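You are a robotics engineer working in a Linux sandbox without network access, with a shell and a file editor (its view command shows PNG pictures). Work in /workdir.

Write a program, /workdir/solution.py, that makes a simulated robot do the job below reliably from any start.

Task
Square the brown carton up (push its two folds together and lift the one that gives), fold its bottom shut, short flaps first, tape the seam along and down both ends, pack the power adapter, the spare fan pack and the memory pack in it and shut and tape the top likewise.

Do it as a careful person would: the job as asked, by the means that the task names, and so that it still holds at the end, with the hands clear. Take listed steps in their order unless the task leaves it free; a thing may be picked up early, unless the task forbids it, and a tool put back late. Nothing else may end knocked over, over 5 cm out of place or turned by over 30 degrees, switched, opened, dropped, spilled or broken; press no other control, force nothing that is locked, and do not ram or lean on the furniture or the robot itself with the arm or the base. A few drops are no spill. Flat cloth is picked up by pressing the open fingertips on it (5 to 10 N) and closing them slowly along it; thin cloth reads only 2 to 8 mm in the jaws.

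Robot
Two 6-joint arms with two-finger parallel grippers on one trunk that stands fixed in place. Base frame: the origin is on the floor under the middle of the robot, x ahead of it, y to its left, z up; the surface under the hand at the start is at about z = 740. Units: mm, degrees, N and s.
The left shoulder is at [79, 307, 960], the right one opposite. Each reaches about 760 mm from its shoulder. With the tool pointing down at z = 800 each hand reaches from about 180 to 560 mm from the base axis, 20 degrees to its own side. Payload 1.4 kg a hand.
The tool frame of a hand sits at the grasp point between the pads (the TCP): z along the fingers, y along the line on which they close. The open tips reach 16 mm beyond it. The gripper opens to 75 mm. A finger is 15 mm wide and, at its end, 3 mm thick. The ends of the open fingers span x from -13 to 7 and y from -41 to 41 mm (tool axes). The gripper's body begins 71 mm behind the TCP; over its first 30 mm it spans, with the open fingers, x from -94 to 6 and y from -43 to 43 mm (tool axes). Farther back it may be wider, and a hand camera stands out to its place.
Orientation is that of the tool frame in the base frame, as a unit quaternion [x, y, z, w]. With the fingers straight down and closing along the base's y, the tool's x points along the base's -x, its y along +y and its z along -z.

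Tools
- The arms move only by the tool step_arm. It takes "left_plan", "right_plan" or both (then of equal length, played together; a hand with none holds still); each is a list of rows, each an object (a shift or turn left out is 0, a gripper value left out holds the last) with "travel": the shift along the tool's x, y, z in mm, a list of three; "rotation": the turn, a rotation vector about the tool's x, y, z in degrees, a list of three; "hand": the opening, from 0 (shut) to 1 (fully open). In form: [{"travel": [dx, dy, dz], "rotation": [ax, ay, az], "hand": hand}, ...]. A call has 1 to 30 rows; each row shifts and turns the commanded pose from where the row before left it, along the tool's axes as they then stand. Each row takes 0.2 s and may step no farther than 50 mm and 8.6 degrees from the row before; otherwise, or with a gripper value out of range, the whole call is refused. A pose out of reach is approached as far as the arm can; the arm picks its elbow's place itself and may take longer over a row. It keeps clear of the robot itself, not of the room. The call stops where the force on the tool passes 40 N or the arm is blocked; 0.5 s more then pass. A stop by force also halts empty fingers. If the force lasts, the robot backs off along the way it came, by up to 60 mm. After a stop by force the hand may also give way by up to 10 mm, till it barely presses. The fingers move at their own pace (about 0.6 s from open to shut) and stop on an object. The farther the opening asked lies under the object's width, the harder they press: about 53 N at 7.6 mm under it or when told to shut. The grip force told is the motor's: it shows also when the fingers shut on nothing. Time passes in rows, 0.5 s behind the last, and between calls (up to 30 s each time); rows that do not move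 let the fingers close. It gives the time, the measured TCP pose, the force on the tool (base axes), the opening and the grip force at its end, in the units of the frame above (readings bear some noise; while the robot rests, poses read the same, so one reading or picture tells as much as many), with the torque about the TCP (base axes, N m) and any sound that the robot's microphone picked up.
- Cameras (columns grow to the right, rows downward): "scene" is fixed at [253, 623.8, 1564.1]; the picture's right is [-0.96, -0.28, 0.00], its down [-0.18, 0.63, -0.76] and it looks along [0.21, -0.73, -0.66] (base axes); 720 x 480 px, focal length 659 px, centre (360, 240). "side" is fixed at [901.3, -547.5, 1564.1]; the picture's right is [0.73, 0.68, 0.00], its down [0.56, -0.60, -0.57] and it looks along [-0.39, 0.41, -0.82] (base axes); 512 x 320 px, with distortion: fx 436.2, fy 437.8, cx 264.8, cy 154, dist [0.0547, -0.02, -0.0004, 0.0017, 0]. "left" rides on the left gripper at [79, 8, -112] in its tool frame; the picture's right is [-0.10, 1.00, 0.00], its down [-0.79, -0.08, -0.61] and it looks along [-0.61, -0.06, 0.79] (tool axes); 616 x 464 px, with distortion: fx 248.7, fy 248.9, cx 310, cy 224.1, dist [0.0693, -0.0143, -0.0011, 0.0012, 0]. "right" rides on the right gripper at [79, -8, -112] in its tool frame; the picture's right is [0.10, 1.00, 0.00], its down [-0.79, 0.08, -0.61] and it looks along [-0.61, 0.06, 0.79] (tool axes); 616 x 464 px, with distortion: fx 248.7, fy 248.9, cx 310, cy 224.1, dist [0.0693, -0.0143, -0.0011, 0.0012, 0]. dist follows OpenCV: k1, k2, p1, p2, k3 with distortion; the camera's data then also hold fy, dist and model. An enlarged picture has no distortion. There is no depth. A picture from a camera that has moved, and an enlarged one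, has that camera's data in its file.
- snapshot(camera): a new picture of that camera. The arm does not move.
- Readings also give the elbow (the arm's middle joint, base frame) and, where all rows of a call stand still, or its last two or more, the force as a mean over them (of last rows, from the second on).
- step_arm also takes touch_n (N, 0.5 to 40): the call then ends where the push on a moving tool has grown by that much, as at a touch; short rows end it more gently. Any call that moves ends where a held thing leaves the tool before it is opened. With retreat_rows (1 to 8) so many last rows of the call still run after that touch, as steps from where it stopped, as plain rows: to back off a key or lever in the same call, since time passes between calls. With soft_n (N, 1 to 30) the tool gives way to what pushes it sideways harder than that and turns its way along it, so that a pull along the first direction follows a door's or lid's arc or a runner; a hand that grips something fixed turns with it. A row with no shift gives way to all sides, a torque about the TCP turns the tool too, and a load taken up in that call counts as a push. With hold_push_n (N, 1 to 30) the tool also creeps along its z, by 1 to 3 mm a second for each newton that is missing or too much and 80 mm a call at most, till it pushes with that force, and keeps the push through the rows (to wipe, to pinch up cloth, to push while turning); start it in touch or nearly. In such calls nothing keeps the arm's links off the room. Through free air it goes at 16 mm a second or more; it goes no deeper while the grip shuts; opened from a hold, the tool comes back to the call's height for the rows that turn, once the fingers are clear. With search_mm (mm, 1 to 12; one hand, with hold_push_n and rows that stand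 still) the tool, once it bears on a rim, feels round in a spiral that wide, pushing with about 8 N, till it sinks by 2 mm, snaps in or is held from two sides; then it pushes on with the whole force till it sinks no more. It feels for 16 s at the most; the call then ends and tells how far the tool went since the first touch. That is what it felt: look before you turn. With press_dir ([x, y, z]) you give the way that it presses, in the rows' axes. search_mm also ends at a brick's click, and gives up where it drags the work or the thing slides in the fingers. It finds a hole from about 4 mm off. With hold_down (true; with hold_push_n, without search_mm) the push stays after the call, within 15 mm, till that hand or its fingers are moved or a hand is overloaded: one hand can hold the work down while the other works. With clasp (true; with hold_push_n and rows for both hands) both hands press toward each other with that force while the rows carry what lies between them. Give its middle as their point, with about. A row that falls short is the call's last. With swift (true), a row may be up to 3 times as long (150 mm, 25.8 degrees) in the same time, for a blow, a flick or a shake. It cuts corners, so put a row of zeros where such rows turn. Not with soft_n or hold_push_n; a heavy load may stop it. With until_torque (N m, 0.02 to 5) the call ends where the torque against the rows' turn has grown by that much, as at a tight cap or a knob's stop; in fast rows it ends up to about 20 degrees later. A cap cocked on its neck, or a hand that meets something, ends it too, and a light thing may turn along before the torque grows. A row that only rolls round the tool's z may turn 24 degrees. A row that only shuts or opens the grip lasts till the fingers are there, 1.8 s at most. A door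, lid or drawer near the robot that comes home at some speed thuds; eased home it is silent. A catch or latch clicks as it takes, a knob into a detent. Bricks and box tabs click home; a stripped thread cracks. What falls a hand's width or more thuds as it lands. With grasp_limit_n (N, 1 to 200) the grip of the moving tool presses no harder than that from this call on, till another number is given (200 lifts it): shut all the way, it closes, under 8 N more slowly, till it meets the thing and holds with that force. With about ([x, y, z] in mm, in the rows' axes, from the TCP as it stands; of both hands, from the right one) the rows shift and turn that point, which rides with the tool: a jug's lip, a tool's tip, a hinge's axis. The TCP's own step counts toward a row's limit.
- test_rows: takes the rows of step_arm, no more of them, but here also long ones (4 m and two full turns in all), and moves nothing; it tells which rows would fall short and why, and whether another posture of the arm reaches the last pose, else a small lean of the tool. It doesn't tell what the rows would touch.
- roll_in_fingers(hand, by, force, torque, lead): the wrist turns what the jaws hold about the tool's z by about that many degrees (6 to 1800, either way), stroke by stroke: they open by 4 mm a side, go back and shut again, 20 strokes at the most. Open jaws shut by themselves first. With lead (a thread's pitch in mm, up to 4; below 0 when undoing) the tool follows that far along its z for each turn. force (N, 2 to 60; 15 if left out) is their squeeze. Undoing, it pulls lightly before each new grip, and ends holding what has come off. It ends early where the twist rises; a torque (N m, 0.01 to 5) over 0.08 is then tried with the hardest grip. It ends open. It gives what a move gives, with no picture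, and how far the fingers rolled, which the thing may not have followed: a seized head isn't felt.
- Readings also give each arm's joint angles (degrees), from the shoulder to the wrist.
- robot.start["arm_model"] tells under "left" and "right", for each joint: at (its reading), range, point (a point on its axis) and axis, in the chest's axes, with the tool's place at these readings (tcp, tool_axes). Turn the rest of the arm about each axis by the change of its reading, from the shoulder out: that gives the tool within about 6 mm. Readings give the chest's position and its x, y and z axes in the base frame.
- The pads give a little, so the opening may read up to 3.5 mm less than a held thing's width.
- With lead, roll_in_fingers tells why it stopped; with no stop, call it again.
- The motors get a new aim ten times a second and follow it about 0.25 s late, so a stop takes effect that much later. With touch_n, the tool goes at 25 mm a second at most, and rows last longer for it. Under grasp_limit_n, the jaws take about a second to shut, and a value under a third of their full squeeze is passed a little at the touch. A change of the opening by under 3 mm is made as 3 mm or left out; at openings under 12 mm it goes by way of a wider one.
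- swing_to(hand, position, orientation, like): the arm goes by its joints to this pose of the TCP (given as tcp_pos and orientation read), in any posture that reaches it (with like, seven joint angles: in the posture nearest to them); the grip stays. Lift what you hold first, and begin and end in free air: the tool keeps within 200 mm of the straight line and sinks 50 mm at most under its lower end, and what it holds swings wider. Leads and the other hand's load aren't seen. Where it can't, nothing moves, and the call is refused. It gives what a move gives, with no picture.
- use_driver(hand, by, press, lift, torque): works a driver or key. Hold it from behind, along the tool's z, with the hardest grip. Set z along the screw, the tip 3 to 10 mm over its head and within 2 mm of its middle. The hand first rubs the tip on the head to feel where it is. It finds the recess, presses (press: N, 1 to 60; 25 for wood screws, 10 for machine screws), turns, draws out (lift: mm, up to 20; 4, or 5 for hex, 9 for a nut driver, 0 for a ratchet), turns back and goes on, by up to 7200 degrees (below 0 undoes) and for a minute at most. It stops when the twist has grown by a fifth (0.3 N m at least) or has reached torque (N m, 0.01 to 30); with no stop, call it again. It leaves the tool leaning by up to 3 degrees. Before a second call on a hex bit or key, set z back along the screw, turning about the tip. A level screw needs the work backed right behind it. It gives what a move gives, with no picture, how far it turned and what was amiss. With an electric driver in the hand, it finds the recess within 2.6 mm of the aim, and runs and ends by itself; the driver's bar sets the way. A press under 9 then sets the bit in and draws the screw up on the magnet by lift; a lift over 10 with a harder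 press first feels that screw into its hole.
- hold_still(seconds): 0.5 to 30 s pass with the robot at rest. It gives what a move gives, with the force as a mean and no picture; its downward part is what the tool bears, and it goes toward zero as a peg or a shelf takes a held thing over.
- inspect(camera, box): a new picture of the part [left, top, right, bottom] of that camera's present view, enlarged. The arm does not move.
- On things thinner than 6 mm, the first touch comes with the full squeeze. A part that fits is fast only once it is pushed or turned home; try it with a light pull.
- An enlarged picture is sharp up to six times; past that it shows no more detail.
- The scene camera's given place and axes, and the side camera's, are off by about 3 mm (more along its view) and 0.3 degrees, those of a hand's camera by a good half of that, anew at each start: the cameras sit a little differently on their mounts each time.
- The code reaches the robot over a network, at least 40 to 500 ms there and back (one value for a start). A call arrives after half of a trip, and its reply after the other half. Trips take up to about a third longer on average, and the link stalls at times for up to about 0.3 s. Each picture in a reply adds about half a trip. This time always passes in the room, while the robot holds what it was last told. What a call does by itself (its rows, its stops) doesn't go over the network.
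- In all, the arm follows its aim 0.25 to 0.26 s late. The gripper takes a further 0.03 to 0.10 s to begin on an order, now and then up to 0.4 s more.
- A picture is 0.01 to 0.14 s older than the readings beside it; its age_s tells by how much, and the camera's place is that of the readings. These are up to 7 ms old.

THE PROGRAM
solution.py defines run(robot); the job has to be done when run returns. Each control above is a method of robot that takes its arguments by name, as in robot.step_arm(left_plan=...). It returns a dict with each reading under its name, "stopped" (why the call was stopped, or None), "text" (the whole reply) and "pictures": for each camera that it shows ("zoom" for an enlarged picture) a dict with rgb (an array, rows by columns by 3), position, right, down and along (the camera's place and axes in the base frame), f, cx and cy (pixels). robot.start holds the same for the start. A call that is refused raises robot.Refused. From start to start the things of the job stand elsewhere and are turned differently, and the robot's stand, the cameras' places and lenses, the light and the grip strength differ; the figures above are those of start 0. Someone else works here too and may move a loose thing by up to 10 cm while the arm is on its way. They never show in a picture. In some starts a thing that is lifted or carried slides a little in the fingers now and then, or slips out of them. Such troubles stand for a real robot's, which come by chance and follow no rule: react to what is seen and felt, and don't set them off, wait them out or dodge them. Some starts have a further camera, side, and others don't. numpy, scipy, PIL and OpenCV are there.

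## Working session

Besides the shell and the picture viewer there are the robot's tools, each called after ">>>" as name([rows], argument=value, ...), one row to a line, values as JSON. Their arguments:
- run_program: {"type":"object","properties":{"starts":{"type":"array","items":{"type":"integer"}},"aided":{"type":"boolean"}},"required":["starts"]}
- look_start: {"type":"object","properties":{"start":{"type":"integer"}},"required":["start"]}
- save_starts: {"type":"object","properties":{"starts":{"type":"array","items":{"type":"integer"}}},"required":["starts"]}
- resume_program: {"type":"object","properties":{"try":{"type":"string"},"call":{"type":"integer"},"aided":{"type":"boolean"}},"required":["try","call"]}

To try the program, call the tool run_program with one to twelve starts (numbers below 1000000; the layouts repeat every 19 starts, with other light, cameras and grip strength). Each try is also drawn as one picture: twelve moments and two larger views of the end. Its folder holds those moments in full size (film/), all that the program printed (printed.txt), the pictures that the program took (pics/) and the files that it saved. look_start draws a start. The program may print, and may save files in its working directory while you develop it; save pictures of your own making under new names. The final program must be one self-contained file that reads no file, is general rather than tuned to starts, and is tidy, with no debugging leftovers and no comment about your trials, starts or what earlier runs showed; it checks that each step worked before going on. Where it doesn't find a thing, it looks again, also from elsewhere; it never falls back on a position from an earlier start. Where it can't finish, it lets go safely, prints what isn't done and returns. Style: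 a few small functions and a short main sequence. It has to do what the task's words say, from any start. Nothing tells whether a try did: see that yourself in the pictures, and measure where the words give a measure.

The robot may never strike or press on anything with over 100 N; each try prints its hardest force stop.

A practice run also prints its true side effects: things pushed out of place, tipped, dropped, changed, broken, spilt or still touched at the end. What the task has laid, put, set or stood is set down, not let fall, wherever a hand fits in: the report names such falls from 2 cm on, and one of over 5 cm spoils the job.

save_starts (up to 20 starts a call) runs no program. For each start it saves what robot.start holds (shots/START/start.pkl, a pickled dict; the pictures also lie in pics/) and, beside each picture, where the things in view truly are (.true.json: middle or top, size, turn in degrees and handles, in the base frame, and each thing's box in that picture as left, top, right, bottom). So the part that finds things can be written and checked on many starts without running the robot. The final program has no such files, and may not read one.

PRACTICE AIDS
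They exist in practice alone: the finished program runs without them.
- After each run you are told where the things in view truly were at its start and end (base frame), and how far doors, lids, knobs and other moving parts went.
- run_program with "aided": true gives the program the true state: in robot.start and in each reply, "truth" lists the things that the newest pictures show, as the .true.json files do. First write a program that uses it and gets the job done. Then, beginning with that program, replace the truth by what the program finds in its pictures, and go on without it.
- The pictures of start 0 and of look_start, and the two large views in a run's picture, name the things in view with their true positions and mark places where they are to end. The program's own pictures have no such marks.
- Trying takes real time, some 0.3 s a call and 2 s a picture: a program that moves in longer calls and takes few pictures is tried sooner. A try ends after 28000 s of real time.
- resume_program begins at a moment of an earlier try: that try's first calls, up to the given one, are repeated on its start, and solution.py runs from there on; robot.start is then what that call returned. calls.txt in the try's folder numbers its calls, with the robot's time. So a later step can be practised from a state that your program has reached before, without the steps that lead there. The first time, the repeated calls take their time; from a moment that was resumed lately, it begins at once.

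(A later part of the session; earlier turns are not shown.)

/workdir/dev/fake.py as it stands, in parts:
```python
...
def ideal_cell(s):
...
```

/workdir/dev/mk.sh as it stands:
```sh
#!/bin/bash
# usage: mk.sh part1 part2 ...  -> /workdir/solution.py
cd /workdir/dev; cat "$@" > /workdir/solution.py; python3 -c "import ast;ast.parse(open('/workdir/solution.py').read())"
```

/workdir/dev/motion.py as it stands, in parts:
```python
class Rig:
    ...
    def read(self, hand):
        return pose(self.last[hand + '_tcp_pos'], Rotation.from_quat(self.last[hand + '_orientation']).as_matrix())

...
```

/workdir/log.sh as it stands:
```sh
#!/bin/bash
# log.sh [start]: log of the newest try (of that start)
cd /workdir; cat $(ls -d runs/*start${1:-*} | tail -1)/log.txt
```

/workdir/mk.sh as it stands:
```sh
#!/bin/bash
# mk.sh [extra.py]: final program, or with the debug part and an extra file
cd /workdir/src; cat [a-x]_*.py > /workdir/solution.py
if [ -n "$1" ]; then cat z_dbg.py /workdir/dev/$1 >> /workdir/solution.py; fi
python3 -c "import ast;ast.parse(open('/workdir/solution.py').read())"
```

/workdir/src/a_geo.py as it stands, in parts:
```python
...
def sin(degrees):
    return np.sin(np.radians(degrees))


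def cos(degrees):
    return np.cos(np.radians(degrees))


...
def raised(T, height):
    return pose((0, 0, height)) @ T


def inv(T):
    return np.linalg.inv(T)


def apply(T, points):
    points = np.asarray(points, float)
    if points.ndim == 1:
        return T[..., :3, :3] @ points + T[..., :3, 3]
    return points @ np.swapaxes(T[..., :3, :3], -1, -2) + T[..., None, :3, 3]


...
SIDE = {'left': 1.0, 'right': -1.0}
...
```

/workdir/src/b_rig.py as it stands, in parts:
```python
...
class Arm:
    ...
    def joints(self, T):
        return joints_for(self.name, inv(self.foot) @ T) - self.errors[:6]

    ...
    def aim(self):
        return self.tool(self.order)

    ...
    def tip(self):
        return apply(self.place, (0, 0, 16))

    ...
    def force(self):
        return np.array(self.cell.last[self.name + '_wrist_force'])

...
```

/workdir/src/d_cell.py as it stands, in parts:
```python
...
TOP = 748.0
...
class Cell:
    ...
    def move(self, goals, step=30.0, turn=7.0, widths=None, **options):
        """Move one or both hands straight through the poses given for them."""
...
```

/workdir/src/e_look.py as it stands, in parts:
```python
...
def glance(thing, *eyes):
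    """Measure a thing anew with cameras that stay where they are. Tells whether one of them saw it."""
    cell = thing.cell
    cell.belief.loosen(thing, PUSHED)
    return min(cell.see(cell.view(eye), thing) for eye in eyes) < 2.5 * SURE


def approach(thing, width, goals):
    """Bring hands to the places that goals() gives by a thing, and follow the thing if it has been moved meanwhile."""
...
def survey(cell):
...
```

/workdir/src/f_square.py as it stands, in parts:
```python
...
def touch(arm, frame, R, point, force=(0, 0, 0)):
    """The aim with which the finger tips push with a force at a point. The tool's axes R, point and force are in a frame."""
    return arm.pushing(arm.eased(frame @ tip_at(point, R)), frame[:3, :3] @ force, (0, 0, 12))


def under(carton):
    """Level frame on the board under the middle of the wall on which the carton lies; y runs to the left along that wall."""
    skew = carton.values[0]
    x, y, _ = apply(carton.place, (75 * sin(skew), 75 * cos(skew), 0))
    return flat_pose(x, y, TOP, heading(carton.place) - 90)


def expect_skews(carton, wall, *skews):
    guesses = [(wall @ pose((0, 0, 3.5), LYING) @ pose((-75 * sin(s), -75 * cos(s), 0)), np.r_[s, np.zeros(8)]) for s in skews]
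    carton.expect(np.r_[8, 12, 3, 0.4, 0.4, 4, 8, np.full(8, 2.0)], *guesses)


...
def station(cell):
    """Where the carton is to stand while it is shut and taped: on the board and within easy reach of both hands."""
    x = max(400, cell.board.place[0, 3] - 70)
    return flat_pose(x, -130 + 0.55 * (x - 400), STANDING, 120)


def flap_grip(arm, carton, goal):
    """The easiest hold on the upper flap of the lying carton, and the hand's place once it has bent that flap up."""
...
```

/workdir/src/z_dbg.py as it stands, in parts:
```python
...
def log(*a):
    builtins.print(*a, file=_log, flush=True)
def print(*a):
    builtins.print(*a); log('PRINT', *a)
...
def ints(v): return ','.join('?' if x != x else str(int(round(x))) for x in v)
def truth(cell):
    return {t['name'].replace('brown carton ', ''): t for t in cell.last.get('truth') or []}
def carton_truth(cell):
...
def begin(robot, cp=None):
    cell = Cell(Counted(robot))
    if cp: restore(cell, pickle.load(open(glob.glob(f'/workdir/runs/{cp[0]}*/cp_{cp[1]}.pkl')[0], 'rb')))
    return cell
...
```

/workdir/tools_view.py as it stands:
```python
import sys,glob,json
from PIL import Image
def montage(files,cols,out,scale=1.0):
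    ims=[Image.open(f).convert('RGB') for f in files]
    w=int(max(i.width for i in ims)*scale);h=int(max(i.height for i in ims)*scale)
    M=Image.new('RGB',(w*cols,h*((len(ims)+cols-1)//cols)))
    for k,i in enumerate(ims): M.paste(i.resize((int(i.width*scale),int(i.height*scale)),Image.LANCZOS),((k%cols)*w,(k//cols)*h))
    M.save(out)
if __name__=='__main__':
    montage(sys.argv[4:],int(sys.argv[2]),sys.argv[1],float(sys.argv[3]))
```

```bash
cd /workdir && for s in 12 17; do ./log.sh $s | sed -n '/CHECKPOINT surveyed/,$p' | grep -v '^ *File\|^ *[~^]' | cut -c1-150; done; ./log.sh 17 | grep -c NO
```

```text
CHECKPOINT surveyed 33 t 75.9
see28 scene carton 1.00/63 d1.9 err -2,-3,2,0 T 88,0,0,0,0 E 88,1,0,0,0
see29 left carton 0.95/147 d2.2 err -2,-4,2,0 T 88,0,0,0,0 E 88,1,0,1,0
see30 right carton 0.81/104 d2.3 err -2,-4,2,0 T 88,0,0,0,0 E 88,1,0,0,0
[39] l 185,3,4 F2,0,2 r -193,4,10 F-1,0,-3 | 419,-249,753 y90 t0 88,0,0,0,0
[40] l 186,9,10 F1,-12,0 r -191,4,10 F-3,0,-1 | 420,-248,753 y90 t0 88,0,0,0,0
[41] l 185,8,9 F3,-11,-1 r -189,3,10 F-6,0,-1 | 420,-247,753 y90 t0 88,0,0,0,0
[42] l 183,8,9 F3,-12,-1 r -188,3,10 F-10,1,-3 | 419,-240,765 y90 t4 88,0,0,0,0
[43] l 184,7,8 F3,-15,-1 r -186,4,10 F-13,1,0 | 423,-236,787 y92 t11 88,0,0,0,0
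[44] l 185,8,8 F2,-15,-2 r -186,4,10 F-15,2,1 | 427,-231,804 y93 t16 88,0,0,0,0
[45] l 185,10,17 F0,-14,-3 r -186,2,11 F-17,1,1 | 439,-224,820 y94 t21 88,0,0,0,0
[46] l 185,9,17 F1,-16,-3 r -184,2,11 F-19,2,1 | 439,-221,822 y94 t22 88,0,0,0,0
[47] l 184,9,18 F5,-18,-1 r -184,1,11 F-23,0,3 | 443,-217,824 y96 t22 88,0,0,0,0
[48] l 183,9,17 F6,-17,-1 r -183,2,10 F-24,2,-1 | 443,-215,826 y96 t23 88,0,0,0,0
[49] l 187,9,16 F-3,-15,-1 r -187,3,12 F-13,0,0 | 435,-217,825 y93 t23 88,0,0,0,0
[50] l 188,9,16 F-3,-16,0 r -186,2,11 F-15,0,0 | 434,-215,830 y93 t25 88,0,0,0,0
[51] l 188,8,16 F-4,-16,-1 r -186,3,12 F-19,2,0 | 437,-212,835 y94 t27 88,0,0,0,0
[52] l 188,9,16 F-3,-17,0 r -186,3,9 F-22,0,1 | 438,-207,840 y95 t28 88,0,0,0,0
Traceback (most recent call last):
<run_path>.Trouble: the folds do not give

CHECKPOINT surveyed 30 t 59.5
see29 scene carton 0.99/150 d1.6 err 1,2,2,0 T 88,0,0,0,0 E 88,1,0,1,0
see30 left carton 0.83/111 d2.1 err 1,2,2,0 T 88,0,0,0,0 E 88,1,0,1,0
see31 right carton 0.82/105 d2.3 err 1,1,2,0 T 88,0,0,0,0 E 88,1,0,0,0
[36] l 188,1,-1 F0,0,1 r -189,4,3 F0,1,0 | 380,-230,753 y90 t0 88,0,0,0,0
[37] l 191,5,-1 F2,-13,0 r -188,4,3 F-3,2,-1 | 379,-229,753 y89 t0 88,0,0,0,0
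[38] l 190,5,-1 F5,-13,0 r -185,5,6 F-7,-1,1 | 379,-228,753 y89 t0 88,0,0,0,0
[39] l 190,3,-1 F7,-15,0 r -183,5,6 F-10,2,1 | 379,-224,765 y89 t4 88,0,0,0,0
[40] l 189,3,-1 F4,-15,-1 r -182,5,7 F-13,2,-2 | 382,-219,787 y90 t11 88,0,0,0,0
[41] l 190,3,-2 F3,-17,-1 r -180,3,7 F-18,1,0 | 385,-215,803 y91 t16 88,0,0,0,0
[42] l 190,3,-2 F0,-15,-2 r -180,2,6 F-19,0,-2 | 392,-209,820 y93 t21 88,0,0,0,0
[43] l 189,3,1 F3,-18,0 r -178,4,5 F-23,0,0 | 394,-207,821 y93 t22 88,0,0,0,0
[44] l 188,3,2 F5,-18,-1 r -178,4,6 F-24,2,2 | 397,-204,823 y94 t22 88,0,0,0,0
[45] l 187,4,3 F7,-19,-2 r -177,4,5 F-26,0,1 | 398,-202,826 y94 t23 88,0,0,0,0
[46] l 192,3,3 F-1,-18,1 r -182,3,3 F-14,1,1 | 391,-203,825 y92 t23 88,0,0,0,0
[47] l 191,1,3 F-3,-18,0 r -181,4,3 F-17,1,0 | 391,-199,831 y92 t26 88,0,0,0,0
[48] l 191,2,2 F-4,-19,0 r -181,3,1 F-23,1,1 | 391,-197,835 y92 t27 88,0,0,0,0
[49] l 112,81,2 F7,-19,0 r -111,-62,7 F-1,-1,-3 | 388,-139,828 y92 t1 -4,0,0,1,0
[50] l 218,-46,-5 F0,1,0 | 382,-126,827 y93 t0 0,0,0,1,0
[52] l 40,-79,-2 F-3,-8,-2 | 381,-127,827 y93 t0 1,0,0,1,0
[53] r -179,-106,13 F1,2,1 | 381,-128,827 y93 t0 1,0,0,1,0
[54] l 90,-57,1 F1,-10,0 | 378,-77,807 y93 t3 -45,0,0,1,0
[55] l 91,-57,0 F0,-9,-1 | 378,-78,807 y93 t3 -45,0,0,1,0
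[56] l 37,-112,-1 F-1,0,-1 | 383,-151,827 y93 t0 3,0,0,1,0
see32 left carton 0.85/158 d3.9 err 3,0,-1,0 T 3,0,0,1,0 E 3,1,0,0,0
see33 left carton 0.98/136 d2.0 err 2,1,-2,0 T 3,0,0,1,0 E 3,0,0,0,0
CHECKPOINT square 61 t 115.2
see34 scene carton 0.72/82 d3.6 err 9,2,-5,3 T 0,0,0,5,4 E 3,0,0,0,0
see35 left carton NO
[65] l 20,-95,102 F2,-3,2 w60 | 396,-187,816 y87 t0 30,0,0,1,4
[66] l 26,-97,102 F1,2,1 w26 | 397,-187,816 y87 t0 30,0,0,1,2
[67] l 27,-97,100 F0,0,0 | 397,-187,816 y87 t0 30,0,0,1,2
[69] l 99,-201,-63 F2,2,4 | 397,-187,816 y87 t0 30,0,0,1,2
[70] l 100,-143,-63 F0,0,0 | 397,-187,816 y87 t0 30,0,0,1,2
[71] l 100,-141,-63 F0,0,0 w40 | 397,-187,816 y87 t0 30,0,0,1,2
[72] l 151,-187,-31 F-1,-1,-1 w40 | 397,-187,816 y87 t0 30,0,0,1,2
see36 left carton NO
see37 left carton NO
see38 scene carton 0.70/87 d6.0 err 2,37,9,0 T 30,0,0,?,2 E 2,0,0,0,0
see39 left carton NO
see40 left carton NO
see41 scene carton 0.70/87 d5.3 err 2,37,9,0 T 30,0,0,1,2 E 2,0,0,1,0
see42 left carton NO
see43 left carton NO
see44 scene carton 0.70/86 d5.2 err 2,37,9,0 T 30,0,0,?,2 E 2,0,-1,1,0
see45 left carton 0.72/95 d4.1 err 2,35,9,0 T 30,0,0,1,2 E 3,0,-1,1,0
see46 left carton 0.74/89 d4.1 err 2,36,9,0 T 30,0,0,1,2 E 2,0,0,0,3
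see47 scene carton 0.70/86 d3.8 err 2,36,9,0 T 30,0,0,1,2 E 2,0,0,1,3
Traceback (most recent call last):
<run_path>.Trouble: the carton is not found

9
```

```bash
cd /workdir && cat > dev/x3.py <<'EOF'
def run(robot):
    cell = begin(robot, ('060_start12', 'surveyed'))
    left, right, carton = cell.left, cell.right, cell.carton
    def ang(): return truth(cell)['right wall']['now']
    try:
        for name, ll, lr, lift in (('vertical', 0.65, 0, 0), ('flush', 0.65, 0.2, 0), ('flush+lift', 0.65, 0.2, 1), ('out', 0.65, 0.55, 0), ('vert+lift', 0.65, 0, 1), ('both flush', 0.2, 0.2, 0.5)):
            L = lambda off, z, F=(0, 0, 0): touch(left, under(carton), aim((0.2, -ll, -1), -X), (-5, 114 + off, z), F)
            R = lambda off, z, F=(0, 0, 0): touch(right, under(carton), aim((0.15, lr, -1), -X), (-5, -265 - off, z), F)
            approach(carton, 0, lambda: {left: L(20, 80), right: R(20, 80)})
            cell.move({left: [L(14, -2), L(-2, 0)], right: [R(14, -4), R(-2, 1)]}, step=12)
            o = name
            for F in (4, 9, 13, 17, 21, 25, 29, 33):
                cell.move({left: [L(0, 0, (0, -0.75 * F, -10))], right: [R(0, 1 + lift * F, (0, F, 0))]}, step=10)
                t = carton_truth(cell)[0]
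                o += f' | {-right.force[1]:.0f}N z{right.tip[2] - TOP:.0f} t{np.degrees(np.arcsin(t[2, 0])):.0f} a{ang()}'
                if ang() > 8: log(o); return
            log(o)
            cell.move({left: [L(0, 0), L(20, 5), L(20, 80)], right: [R(0, 1), R(20, 3), R(20, 80)]}, step=15)
    except Exception: log(traceback.format_exc())
EOF
./mk.sh x3.py
```

```text
(no output)
```

>>> resume_program(try="060_start12", call=33, aided=true)

```text
start 12: the program ran to its end; ended at 99 s after 14 calls; force stops 0; side effects: parcel is still touched; parcel back is still touched; picture: runs/061_start12/film.png
truly, at the start (base frame, mm): brown carton middle [420.0, -173.0, 750.0], turned -90.0 degrees; power adapter middle [542.0, 14.0, 763.0], turned -87.0 degrees; brown carton inside top [380.0, -173.0, 826.0], turned -90.0 degrees; spare fan pack middle [433.0, 142.0, 761.0], turned 56.0 degrees; memory pack middle [590.0, 101.0, 758.0], turned -62.0 degrees; brown carton back bottom flap middle [335.0, -323.0, 759.0], turned to 0.0 degrees (shut 90.0, open 0.0); brown carton front bottom flap middle [336.0, -173.0, 750.0], turned to 0.0 degrees (shut 90.0, open 0.0); brown carton left bottom flap middle [340.0, -138.0, 756.0], turned to 0.0 degrees (shut 90.0, open 0.0); brown carton right bottom flap middle [339.0, -358.0, 752.0], turned to -0.0 degrees (shut 90.0, open 0.0); brown carton back wall middle [419.0, -323.0, 759.0], turned to 178.0 degrees (shut 90.0, open 0.0); brown carton left wall middle [420.0, -138.0, 756.0], turned to 2.0 degrees (shut 90.0, open 0.0); grey work board middle [449.0, -248.0, 744.0], turned -90.0 degrees; brown carton right wall middle [419.0, -358.0, 752.0], turned to 2.0 degrees (shut 90.0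, open 0.0); brown carton back top flap middle [503.0, -323.0, 759.0], turned to 0.0 degrees (shut 90.0, open 0.0); brown carton front top flap middle [503.0, -173.0, 750.0], turned to 0.0 degrees (shut 90.0, open 0.0); brown carton left top flap middle [500.0, -138.0, 756.0], turned to 0.0 degrees (shut 90.0, open 0.0)
truly, at the end (base frame, mm): brown carton middle [420.0, -171.0, 750.0], turned -90.0 degrees; power adapter middle [542.0, 14.0, 763.0], turned -87.0 degrees; brown carton inside top [380.0, -171.0, 827.0], turned -90.0 degrees; spare fan pack middle [433.0, 142.0, 761.0], turned 56.0 degrees; memory pack middle [590.0, 101.0, 758.0], turned -62.0 degrees; brown carton right wall middle [420.0, -356.0, 752.0], turned to 2.0 degrees (shut 90.0, open 0.0); brown carton left wall middle [420.0, -136.0, 756.0], turned to 2.0 degrees (shut 90.0, open 0.0); brown carton right bottom flap middle [340.0, -356.0, 752.0], turned to -0.0 degrees (shut 90.0, open 0.0); brown carton left bottom flap middle [340.0, -136.0, 756.0], turned to 0.0 degrees (shut 90.0, open 0.0); brown carton back wall middle [420.0, -321.0, 759.0], turned to 178.0 degrees (shut 90.0, open 0.0); brown carton left top flap middle [500.0, -136.0, 756.0], turned to 0.0 degrees (shut 90.0, open 0.0); red tape gun middle [444.0, -557.0, 777.0], turned 6.0 degrees; brown carton back bottom flap middle [336.0, -321.0, 759.0], turned to 0.0 degrees (shut 90.0, open 0.0); brown carton front bottom flap middle [336.0, -171.0, 750.0], turned to 0.0 degrees (shut 90.0, open 0.0); brown carton back top flap middle [504.0, -321.0, 759.0], turned to 0.0 degrees (shut 90.0, open 0.0); brown carton front top flap middle [504.0, -171.0, 750.0], turned to 0.0 degrees (shut 90.0, open 0.0)
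truly, parts that move: brown carton back bottom flap turns from 90 (shut) to 0 (open) degrees: 0 at the start, 0 to 0 on the way, 0 at the end; brown carton front bottom flap turns from 90 (shut) to 0 (open) degrees: 0 at the start, 0 to 0 on the way, 0 at the end; brown carton left bottom flap turns from 90 (shut) to 0 (open) degrees: 0 at the start, 0 to 0 on the way, 0 at the end; brown carton right bottom flap turns from 90 (shut) to 0 (open) degrees: -0 at the start, -0 to -0 on the way, -0 at the end; brown carton back wall turns from 90 (shut) to 0 (open) degrees: 178 at the start, 177.3 to 178 on the way, 178 at the end; brown carton left wall turns from 90 (shut) to 0 (open) degrees: 2 at the start, 2 to 2.7 on the way, 2 at the end; brown carton right wall turns from 90 (shut) to 0 (open) degrees: 2 at the start, 2 to 2.7 on the way, 2 at the end; brown carton back top flap turns from 90 (shut) to 0 (open) degrees: 0 at the start, 0 to 0 on the way, 0 at the end
```

```bash
cd /workdir && ./log.sh 12 | grep -v ^see | cut -c1-260
```

```text
      [47] stopped in row 3 (right hand): the arm was blocked (hand on something outside); the commanded pose is now the measured one
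Traceback (most recent call last):
  File "solution.py", line 1335, in run
    cell.move({left: [L(0, 0, (0, -0.75 * F, -10))], right: [R(0, 1 + lift * F, (0, F, 0))]}, step=10)
    ~~~~~~~~~^^^^^^^^^^^^^^^^^^^^^^^^^^^^^^^^^^^^^^^^^^^^^^^^^^^^^^^^^^^^^^^^^^^^^^^^^^^^^^^^^^^^^^^^^
  File "solution.py", line 792, in move
    return self.play({arm: arm.joints(np.array(path[1:])) for arm, path in paths.items()}, widths or {}, **options)
           ~~~~~~~~~^^^^^^^^^^^^^^^^^^^^^^^^^^^^^^^^^^^^^^^^^^^^^^^^^^^^^^^^^^^^^^^^^^^^^^^^^^^^^^^^^^^^^^^^^^^^^^^
  File "solution.py", line 1313, in play
    return _play(self, paths, widths, **options)
  File "solution.py", line 781, in play
    raise Trouble(f'a move was stopped: {self.last["stopped"] or "out of reach"}')
<run_path>.Trouble: a move was stopped: stopped in row 3 (right hand): the arm was blocked (hand on something outside); the commanded pose is now the measured one
```

```bash
cd /workdir && cat > dev/x3.py <<'EOF'
def run(robot):
    cell = begin(robot, ('060_start12', 'surveyed'))
    left, right, carton = cell.left, cell.right, cell.carton
    def ang(): return truth(cell)['right wall']['now']
    try:
        for lean, w in ((30, 11), (30, 15), (30, 7), (30, 0), (12, 0), (0, 0)):
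            L = lambda off, z, F=(0, 0, 0): touch(left, under(carton), aim((0.2, -0.65, -1), -X), (-5, 114 + off, z), F)
            R = lambda off, z, F=(0, 0, 0): touch(right, under(carton), aim((0.15, sin(lean), -cos(lean)), -X), (-5, -261 - (w / 2 + 3) * cos(lean) - off, z + (w / 2 + 3) * sin(lean)), F)
            if w == 11: approach(carton, 0, lambda: {left: L(20, 60), right: R(20, 60)})
            cell.move({left: [L(14, -2)], right: [R(14, 0, (0, 0, -1.5))]}, step=12, widths={right: w})
            cell.move({left: [L(-2, 0, (0, 0, -5))], right: [R(0, 0, (0, 2, -1.5))]}, step=8)
            cell.move({left: [L(0, 0, (0, -3, -10))], right: [R(0, 0, (0, 8, -1))]}, step=8)
            o = f'{lean} {w} w{right.width:.1f} l{ints(apply(inv(under(carton)), left.tip))} r{ints(apply(inv(under(carton)), right.tip))}'
            for F in (7, 10, 13, 16, 19, 22):
                cell.move({left: [L(0, 0, (0, -0.6 * F, -10))], right: [R(0, 25, (0, F, 0))]}, step=10)
                t = carton_truth(cell)[0]
                o += f' | {-right.force[1]:.0f}N z{right.tip[2] - TOP:.0f} a{ang()}'
                if ang() > 6: break
            log(o)
            cell.move({left: [L(0, 0, (0, -2, -6))], right: [R(0, 0, (0, 6, 0))]}, step=10)
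            cell.move({left: [L(0, 0), L(20, 5), L(20, 60)], right: [R(0, 1), R(20, 3), R(20, 60)]}, step=15)
            glance(carton, cell.scene, left, right)
    except Exception: log(traceback.format_exc()[-300:])
EOF
./mk.sh x3.py
```

```text
(no output)
```

>>> resume_program(try="060_start12", call=33, aided=true)

```text
start 12: the program ran to its end; ended at 121 s after 30 calls; force stops 0; side effects: none; picture: runs/062_start12/film.png
truly, at the start (base frame, mm): brown carton middle [420.0, -173.0, 750.0], turned -90.0 degrees; power adapter middle [542.0, 14.0, 763.0], turned -87.0 degrees; brown carton inside top [380.0, -173.0, 826.0], turned -90.0 degrees; spare fan pack middle [433.0, 142.0, 761.0], turned 56.0 degrees; memory pack middle [590.0, 101.0, 758.0], turned -62.0 degrees; brown carton back bottom flap middle [335.0, -323.0, 759.0], turned to 0.0 degrees (shut 90.0, open 0.0); brown carton front bottom flap middle [336.0, -173.0, 750.0], turned to 0.0 degrees (shut 90.0, open 0.0); brown carton left bottom flap middle [340.0, -138.0, 756.0], turned to 0.0 degrees (shut 90.0, open 0.0); brown carton right bottom flap middle [339.0, -358.0, 752.0], turned to -0.0 degrees (shut 90.0, open 0.0); brown carton back wall middle [419.0, -323.0, 759.0], turned to 178.0 degrees (shut 90.0, open 0.0); brown carton left wall middle [420.0, -138.0, 756.0], turned to 2.0 degrees (shut 90.0, open 0.0); grey work board middle [449.0, -248.0, 744.0], turned -90.0 degrees; brown carton right wall middle [419.0, -358.0, 752.0], turned to 2.0 degrees (shut 90.0, open 0.0); brown carton back top flap middle [503.0, -323.0, 759.0], turned to 0.0 degrees (shut 90.0, open 0.0); brown carton front top flap middle [503.0, -173.0, 750.0],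 turned to 0.0 degrees (shut 90.0, open 0.0); brown carton left top flap middle [500.0, -138.0, 756.0], turned to 0.0 degrees (shut 90.0, open 0.0)
truly, at the end (base frame, mm): brown carton middle [428.0, -195.0, 750.0], turned -92.0 degrees; power adapter middle [542.0, 14.0, 763.0], turned -87.0 degrees; brown carton inside top [388.0, -194.0, 827.0], turned -92.0 degrees; spare fan pack middle [433.0, 142.0, 761.0], turned 56.0 degrees; memory pack middle [590.0, 101.0, 758.0], turned -62.0 degrees; brown carton right wall middle [420.0, -380.0, 752.0], turned to 2.0 degrees (shut 90.0, open 0.0); red tape gun middle [444.0, -558.0, 777.0], turned 5.0 degrees; brown carton right bottom flap middle [340.0, -377.0, 752.0], turned to -0.0 degrees (shut 90.0, open 0.0); brown carton back wall middle [422.0, -345.0, 759.0], turned to 178.0 degrees (shut 90.0, open 0.0); brown carton back bottom flap middle [338.0, -342.0, 759.0], turned to 0.1 degrees (shut 90.0, open 0.0); brown carton left wall middle [429.0, -160.0, 756.0], turned to 2.0 degrees (shut 90.0, open 0.0); brown carton back top flap middle [505.0, -348.0, 759.0], turned to 0.1 degrees (shut 90.0, open 0.0); brown carton left bottom flap middle [349.0, -157.0, 756.0], turned to 0.0 degrees (shut 90.0, open 0.0); brown carton left top flap middle [509.0, -163.0, 756.0], turned to 0.0 degrees (shut 90.0, open 0.0); brown carton front bottom flap middle [344.0, -192.0, 750.0], turned to -0.0 degrees (shut 90.0, open 0.0); brown carton front top flap middle [511.0, -198.0, 750.0], turned to -0.0 degrees (shut 90.0, open 0.0)
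truly, parts that move: brown carton back bottom flap turns from 90 (shut) to 0 (open) degrees: 0 at the start, 0 to 0.1 on the way, 0.1 at the end; brown carton front bottom flap turns from 90 (shut) to 0 (open) degrees: 0 at the start, 0 to 0 on the way, -0 at the end; brown carton left bottom flap turns from 90 (shut) to 0 (open) degrees: 0 at the start, 0 to 0 on the way, 0 at the end; brown carton right bottom flap turns from 90 (shut) to 0 (open) degrees: -0 at the start, -0 to -0 on the way, -0 at the end; brown carton back wall turns from 90 (shut) to 0 (open) degrees: 178 at the start, 167.5 to 178 on the way, 178 at the end; brown carton left wall turns from 90 (shut) to 0 (open) degrees: 2 at the start, 2 to 12.5 on the way, 2 at the end; brown carton right wall turns from 90 (shut) to 0 (open) degrees: 2 at the start, 2 to 12.5 on the way, 2 at the end; brown carton back top flap turns from 90 (shut) to 0 (open) degrees: 0 at the start, 0 to 0.1 on the way, 0.1 at the end
```

```bash
cd /workdir && ./log.sh 12 | grep -v ^see | cut -c1-260
```

```text
30 11 w11.1 l-5,125,-3 r-11,-241,10 | 2N z32 a2.0 | 5N z34 a2.0 | 8N z36 a2.0 | 11N z38 a2.0 | 13N z39 a2.0 | 16N z39 a12.5
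30 15 w15.1 l-8,124,-3 r-12,-240,8 | -1N z33 a2.0 | 5N z36 a2.0 | 5N z38 a2.0 | 10N z40 a2.0 | 11N z42 a2.0 | 16N z43 a2.0
      [63] stopped in row 9 (right hand): the held thing left the tool; the commanded pose is now the measured one
(self, paths, widths, **options)
  File "solution.py", line 781, in play
    raise Trouble(f'a move was stopped: {self.last["stopped"] or "out of reach"}')
<run_path>.Trouble: a move was stopped: stopped in row 9 (right hand): the held thing left the tool; the commanded pose is now the measured one
```

```bash
cd /workdir && cat > dev/x3.py <<'EOF'
def run(robot):
    cell = begin(robot, ('060_start12', 'surveyed'))
    left, right, carton = cell.left, cell.right, cell.carton
    def ang(): return truth(cell)['right wall']['now']
    def poke(arm, lean, off, z, F=(0, 0, 0), w=0):
        s = SIDE[arm.name]
        return touch(arm, under(carton), aim((0.22, -s * sin(lean), -cos(lean)), -X), (-5, (110 if s > 0 else -260) + s * (off + (w / 2 + 3) * cos(lean)), z + (w / 2 + 3) * sin(lean)), F)
    for ll, wl, lr, wr in ((33, 0, 26, 14), (33, 0, 26, 10), (33, 0, 26, 6), (33, 0, 26, 18), (45, 0, 26, 12), (33, 4, 26, 12), (22, 0, 26, 12), (33, 0, 26, 0)):
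        try:
            L = lambda *a, **k: poke(left, ll, *a, **k); R = lambda *a, **k: poke(right, lr, *a, **k)
            approach(carton, None, lambda: {left: L(20, 60), right: R(20, 60)})
            cell.move({left: [L(14, 0, (0, 0, -3), wl)], right: [R(14, 0, (0, 0, -3), wr)]}, step=10, widths={right: wr, left: wl})
            cell.move({left: [L(0, 0, (0, -4, -3), wl), L(0, 0, (0, -7, -5), wl)], right: [R(0, 0, (0, 4, -3), wr), R(0, 0, (0, 9, -2), wr)]}, step=8)
            o = f'{ll} {wl} {lr} {wr} l{ints(apply(inv(under(carton)), left.tip))} r{ints(apply(inv(under(carton)), right.tip))}'
            for F in (11, 14, 17, 20, 23, 26, 28):
                cell.move({left: [L(0, 0, (0, -0.7 * F, -9))], right: [R(0, 22, (0, F, 0))]}, step=8, widths={right: 0, left: 0})
                o += f' | {F}:{-right.force[1]:.0f} z{right.tip[2] - TOP:.0f} a{ang()}'
                if ang() > 6: break
            log(o)
            cell.move({left: [L(0, 0, (0, -2, -6))], right: [R(0, 3, (0, 4, 0))]}, step=10)
            cell.move({left: [L(0, 0), L(20, 5), L(20, 60)], right: [R(0, 3), R(20, 5), R(20, 60)]}, step=15)
        except Trouble as e:
            log(o, str(e)[:80]); cell.move({a: [raised(a.aim, 40)] for a in (left, right)})
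EOF
./mk.sh x3.py
```

```text
(no output)
```

>>> resume_program(try="060_start12", call=33, aided=true)

```text
start 12: the program ran to its end; ended at 250 s after 114 calls; force stops 0; side effects: none; picture: runs/063_start12/film.png
truly, at the start (base frame, mm): brown carton middle [420.0, -173.0, 750.0], turned -90.0 degrees; power adapter middle [542.0, 14.0, 763.0], turned -87.0 degrees; brown carton inside top [380.0, -173.0, 826.0], turned -90.0 degrees; spare fan pack middle [433.0, 142.0, 761.0], turned 56.0 degrees; memory pack middle [590.0, 101.0, 758.0], turned -62.0 degrees; brown carton back bottom flap middle [335.0, -323.0, 759.0], turned to 0.0 degrees (shut 90.0, open 0.0); brown carton front bottom flap middle [336.0, -173.0, 750.0], turned to 0.0 degrees (shut 90.0, open 0.0); brown carton left bottom flap middle [340.0, -138.0, 756.0], turned to 0.0 degrees (shut 90.0, open 0.0); brown carton right bottom flap middle [339.0, -358.0, 752.0], turned to -0.0 degrees (shut 90.0, open 0.0); brown carton back wall middle [419.0, -323.0, 759.0], turned to 178.0 degrees (shut 90.0, open 0.0); brown carton left wall middle [420.0, -138.0, 756.0], turned to 2.0 degrees (shut 90.0, open 0.0); grey work board middle [449.0, -248.0, 744.0], turned -90.0 degrees; brown carton right wall middle [419.0, -358.0, 752.0], turned to 2.0 degrees (shut 90.0, open 0.0); brown carton back top flap middle [503.0, -323.0, 759.0], turned to 0.0 degrees (shut 90.0, open 0.0); brown carton front top flap middle [503.0, -173.0, 750.0], turned to 0.0 degrees (shut 90.0, open 0.0); brown carton left top flap middle [500.0, -138.0, 756.0], turned to 0.0 degrees (shut 90.0, open 0.0)
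truly, at the end (base frame, mm): brown carton middle [426.0, -143.0, 750.0], turned -90.0 degrees; power adapter middle [542.0, 14.0, 763.0], turned -87.0 degrees; brown carton inside top [386.0, -143.0, 826.0], turned -90.0 degrees; spare fan pack middle [433.0, 142.0, 761.0], turned 56.0 degrees; memory pack middle [590.0, 101.0, 758.0], turned -62.0 degrees; brown carton left wall middle [426.0, -108.0, 756.0], turned to 2.0 degrees (shut 90.0, open 0.0); brown carton right wall middle [426.0, -328.0, 752.0], turned to 2.0 degrees (shut 90.0, open 0.0); red tape gun middle [444.0, -557.0, 777.0], turned 6.0 degrees; brown carton left bottom flap middle [346.0, -108.0, 756.0], turned to -0.0 degrees (shut 90.0, open 0.0); brown carton right bottom flap middle [347.0, -328.0, 752.0], turned to -0.0 degrees (shut 90.0, open 0.0); brown carton left top flap middle [506.0, -108.0, 756.0], turned to 0.0 degrees (shut 90.0, open 0.0); brown carton back wall middle [426.0, -293.0, 759.0], turned to 178.0 degrees (shut 90.0, open 0.0); brown carton front bottom flap middle [342.0, -143.0, 750.0], turned to 0.1 degrees (shut 90.0, open 0.0); brown carton back bottom flap middle [343.0, -293.0, 759.0], turned to -0.0 degrees (shut 90.0, open 0.0); brown carton back top flap middle [510.0, -293.0, 759.0], turned to 0.0 degrees (shut 90.0, open 0.0); brown carton front top flap middle [510.0, -143.0, 750.0], turned to 0.3 degrees (shut 90.0, open 0.0)
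truly, parts that move: brown carton back bottom flap turns from 90 (shut) to 0 (open) degrees: 0 at the start, 0 to 0 on the way, -0 at the end; brown carton front bottom flap turns from 90 (shut) to 0 (open) degrees: 0 at the start, 0 to 0.1 on the way, 0.1 at the end; brown carton left bottom flap turns from 90 (shut) to 0 (open) degrees: 0 at the start, 0 to 0 on the way, -0 at the end; brown carton right bottom flap turns from 90 (shut) to 0 (open) degrees: -0 at the start, -0 to -0 on the way, -0 at the end; brown carton back wall turns from 90 (shut) to 0 (open) degrees: 178 at the start, 169.2 to 178 on the way, 178 at the end; brown carton left wall turns from 90 (shut) to 0 (open) degrees: 2 at the start, 2 to 10.8 on the way, 2 at the end; brown carton right wall turns from 90 (shut) to 0 (open) degrees: 2 at the start, 2 to 10.8 on the way, 2 at the end; brown carton back top flap turns from 90 (shut) to 0 (open) degrees: 0 at the start, 0 to 0 on the way, 0 at the end
```

```bash
cd /workdir && ./log.sh 12 | grep -v ^see | cut -c1-260
```

```text
33 0 26 14 l-9,115,0 r-9,-263,5 | 11:9 z23 a2.0 | 14:12 z26 a2.2 | 17:15 z27 a9.5
33 0 26 10 l-11,113,0 r-7,-263,4 | 11:9 z24 a2.0 | 14:12 z25 a2.0 | 17:17 z27 a2.0 | 20:15 z28 a10.0
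33 0 26 6 l-11,114,0 r-5,-260,4 | 11:10 z23 a2.0 | 14:13 z25 a2.0 | 17:14 z26 a2.0 | 20:18 z28 a2.0 | 23:20 z28 a2.0 | 26:22 z29 a2.0 | 28:23 z30 a2.0
33 0 26 18 l-11,113,0 r-6,-266,7 | 11:10 z24 a2.0 | 14:10 z26 a8.6
45 0 26 12 l-11,115,0 r-6,-262,5 | 11:9 z23 a2.0 | 14:11 z26 a2.0 | 17:16 z27 a2.0 | 20:17 z29 a2.0 | 23:18 z29 a2.0 | 26:22 z29 a2.0 | 28:23 z29 a2.0
33 4 26 12 l-11,115,2 r-6,-264,5 | 11:11 z24 a2.0 | 14:13 z26 a2.0 | 17:16 z27 a2.0 | 20:19 z28 a2.0 | 23:20 z29 a2.0 | 26:22 z30 a2.0 | 28:24 z30 a10.8
22 0 26 12 l-10,112,0 r-5,-264,5 | 11:9 z24 a2.0 | 14:12 z26 a2.0 | 17:15 z28 a2.0 | 20:17 z29 a2.0 | 23:17 z31 a10.7
33 0 26 0 l-14,111,0 r-6,-258,2 | 11:10 z22 a2.0 | 14:10 z25 a2.0 | 17:15 z27 a2.0 | 20:17 z28 a2.0 | 23:19 z30 a2.0 | 26:21 z30 a2.0 | 28:24 z31 a2.0
```

```bash
cd /workdir && python3 tools_view.py v/a.png 3 0.7 runs/060_start17/s033.jpg runs/060_start17/s034.jpg runs/060_start17/s035.jpg && cat > /tmp/t.py <<'EOF'
exec(open('/workdir/dev/fake.py').read())
for s in (2,6,7,9,15,17):
    c=ideal_cell(s); survey(c); expect_skews(c.carton,under(c.carton),0); g=station(c)
    h,b=flap_grip(c.left,c.carton,g); print(s,h[:3,0].round(2),h[:3,2].round(2),c.left.joints(b).round(),c.left.joints(g@h).round())
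EOF
python3 /tmp/t.py
```

```text
2 [ 0.7  0.  -0.7] [-0.7  0.  -0.7] [ 83.  11. 154. -57. 126. -64.] [ 41.  35.  70.  33.  76. -14.]
6 [ 0.6  0.  -0.8] [-0.8  0.  -0.6] [ 78.  40. 106. -44. 113. -67.] [ 40.  28.  84.  16.  74. -12.]
7 [ 0.4  0.  -0.9] [-0.9  0.  -0.4] [ 39.   8. 152. -53.  44. -69.] [ 38.  23. 106. -16.  70.  -8.]
9 [ 0.6  0.  -0.8] [-0.8  0.  -0.6] [ 57.  39. 109. -47.  93. -72.] [ 29.  40.  66.  26.  66. -20.]
15 [ 0.6  0.  -0.8] [-0.8  0.  -0.6] [ 74.  23. 139. -60. 110. -68.] [ 40.  28.  84.  16.  74. -12.]
17 [ 0.6  0.  -0.8] [-0.8  0.  -0.6] [ 74.  26. 133. -57. 110. -68.] [ 40.  28.  84.  16.  74. -12.]
```

View /workdir/v/a.png

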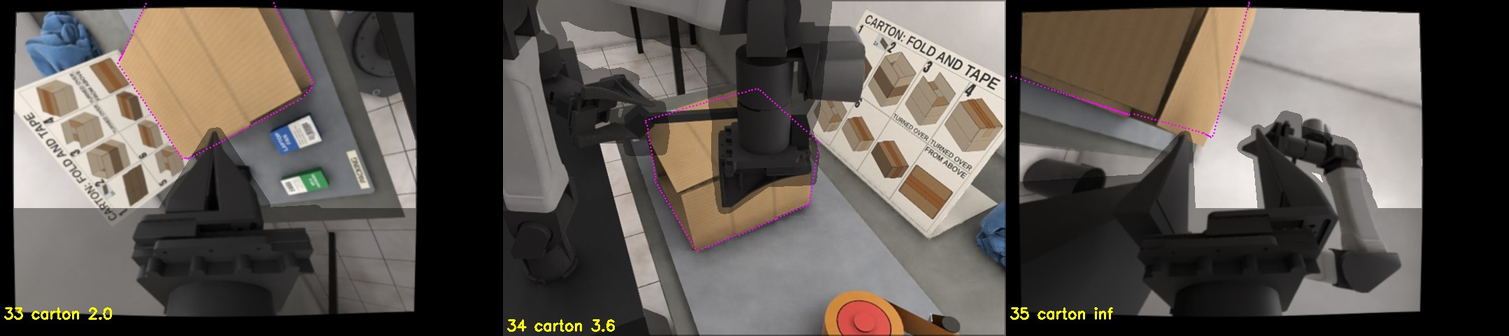

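```bash
cd /workdir && ls && ls src dev && wc -l src/* && cat mk.sh log.sh pics.sh ed.py
```

```text
dev
ed.py
last.sh
log.sh
mk.sh
pics
pics.sh
runs
shots
solution.py
src
start0
tools_view.py
v
dev:
an.py
body.py
cam.py
cart.py
core.py
dbg.py
dry.py
e1.py
e10.py
e11.py
e12.py
e13.py
e14.py
e15.py
e16.py
e17.py
e18.py
e19.py
e2.py
e20.py
e21.py
e22.py
e23.py
e24.py
e25.py
e26.py
e27.py
e28.py
e29.py
e3.py
e30.py
e31.py
e32.py
e33.py
e34.py
e35.py
e4.py
e5.py
e6.py
e7.py
e8.py
e9.py
fake.py
geom.py
gunx.py
layouts.py
lib.py
mk.sh
motion.py
plan.py
replay.py
t.py
t2.py
t3.py
t4.py
t5.py
t6.py
t7.py
t8.py
t_ik.py
vis.py
x1.py
x2.py
x3.py

src:
a_geo.py
b_rig.py
c_vision.py
d_cell.py
e_look.py
f_square.py
g_flaps.py
z_dbg.py
  205 src/a_geo.py
  204 src/b_rig.py
  329 src/c_vision.py
  118 src/d_cell.py
  134 src/e_look.py
  132 src/f_square.py
   84 src/g_flaps.py
  116 src/z_dbg.py
 1322 total
#!/bin/bash
# mk.sh [extra.py]: final program, or with the debug part and an extra file
cd /workdir/src; cat [a-x]_*.py > /workdir/solution.py
if [ -n "$1" ]; then cat z_dbg.py /workdir/dev/$1 >> /workdir/solution.py; fi
python3 -c "import ast;ast.parse(open('/workdir/solution.py').read())"
#!/bin/bash
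# log.sh [start]: log of the newest try (of that start)
cd /workdir; cat $(ls -d runs/*start${1:-*} | tail -1)/log.txt
#!/bin/bash
# pics.sh start cols scale n1 n2 ...: montage of pictures of the newest try of that start
cd /workdir; d=$(ls -d runs/*start$1 | tail -1); c=$2; s=$3; shift 3; f=""
for n in "$@"; do f="$f $d/s$(printf %03d $n).jpg"; done
python3 tools_view.py v/a.png $c $s $f
def sub(f, a, b):
    f = '/workdir/src/' + f if '/' not in f else f
    s = open(f).read(); assert s.count(a) == 1, (f, a[:60], s.count(a)); open(f, 'w').write(s.replace(a, b))
def func(f, name, text, indent=''):
    """Replace a whole def."""
    import re
    f = '/workdir/src/' + f
    L = open(f).read().split('\n')
    i = [k for k, l in enumerate(L) if l.startswith(f'{indent}def {name}(')]; assert len(i) == 1, (name, i); i = i[0]
    j = i + 1
    while j < len(L) and (L[j] == '' or L[j].startswith(indent + ' ')): j += 1
    while L[j - 1] == '': j -= 1
    L[i:j] = text.strip('\n').split('\n') if text.strip() else []
    open(f, 'w').write(re.sub(r'\n{4,}', '\n\n\n', '\n'.join(L)))
```

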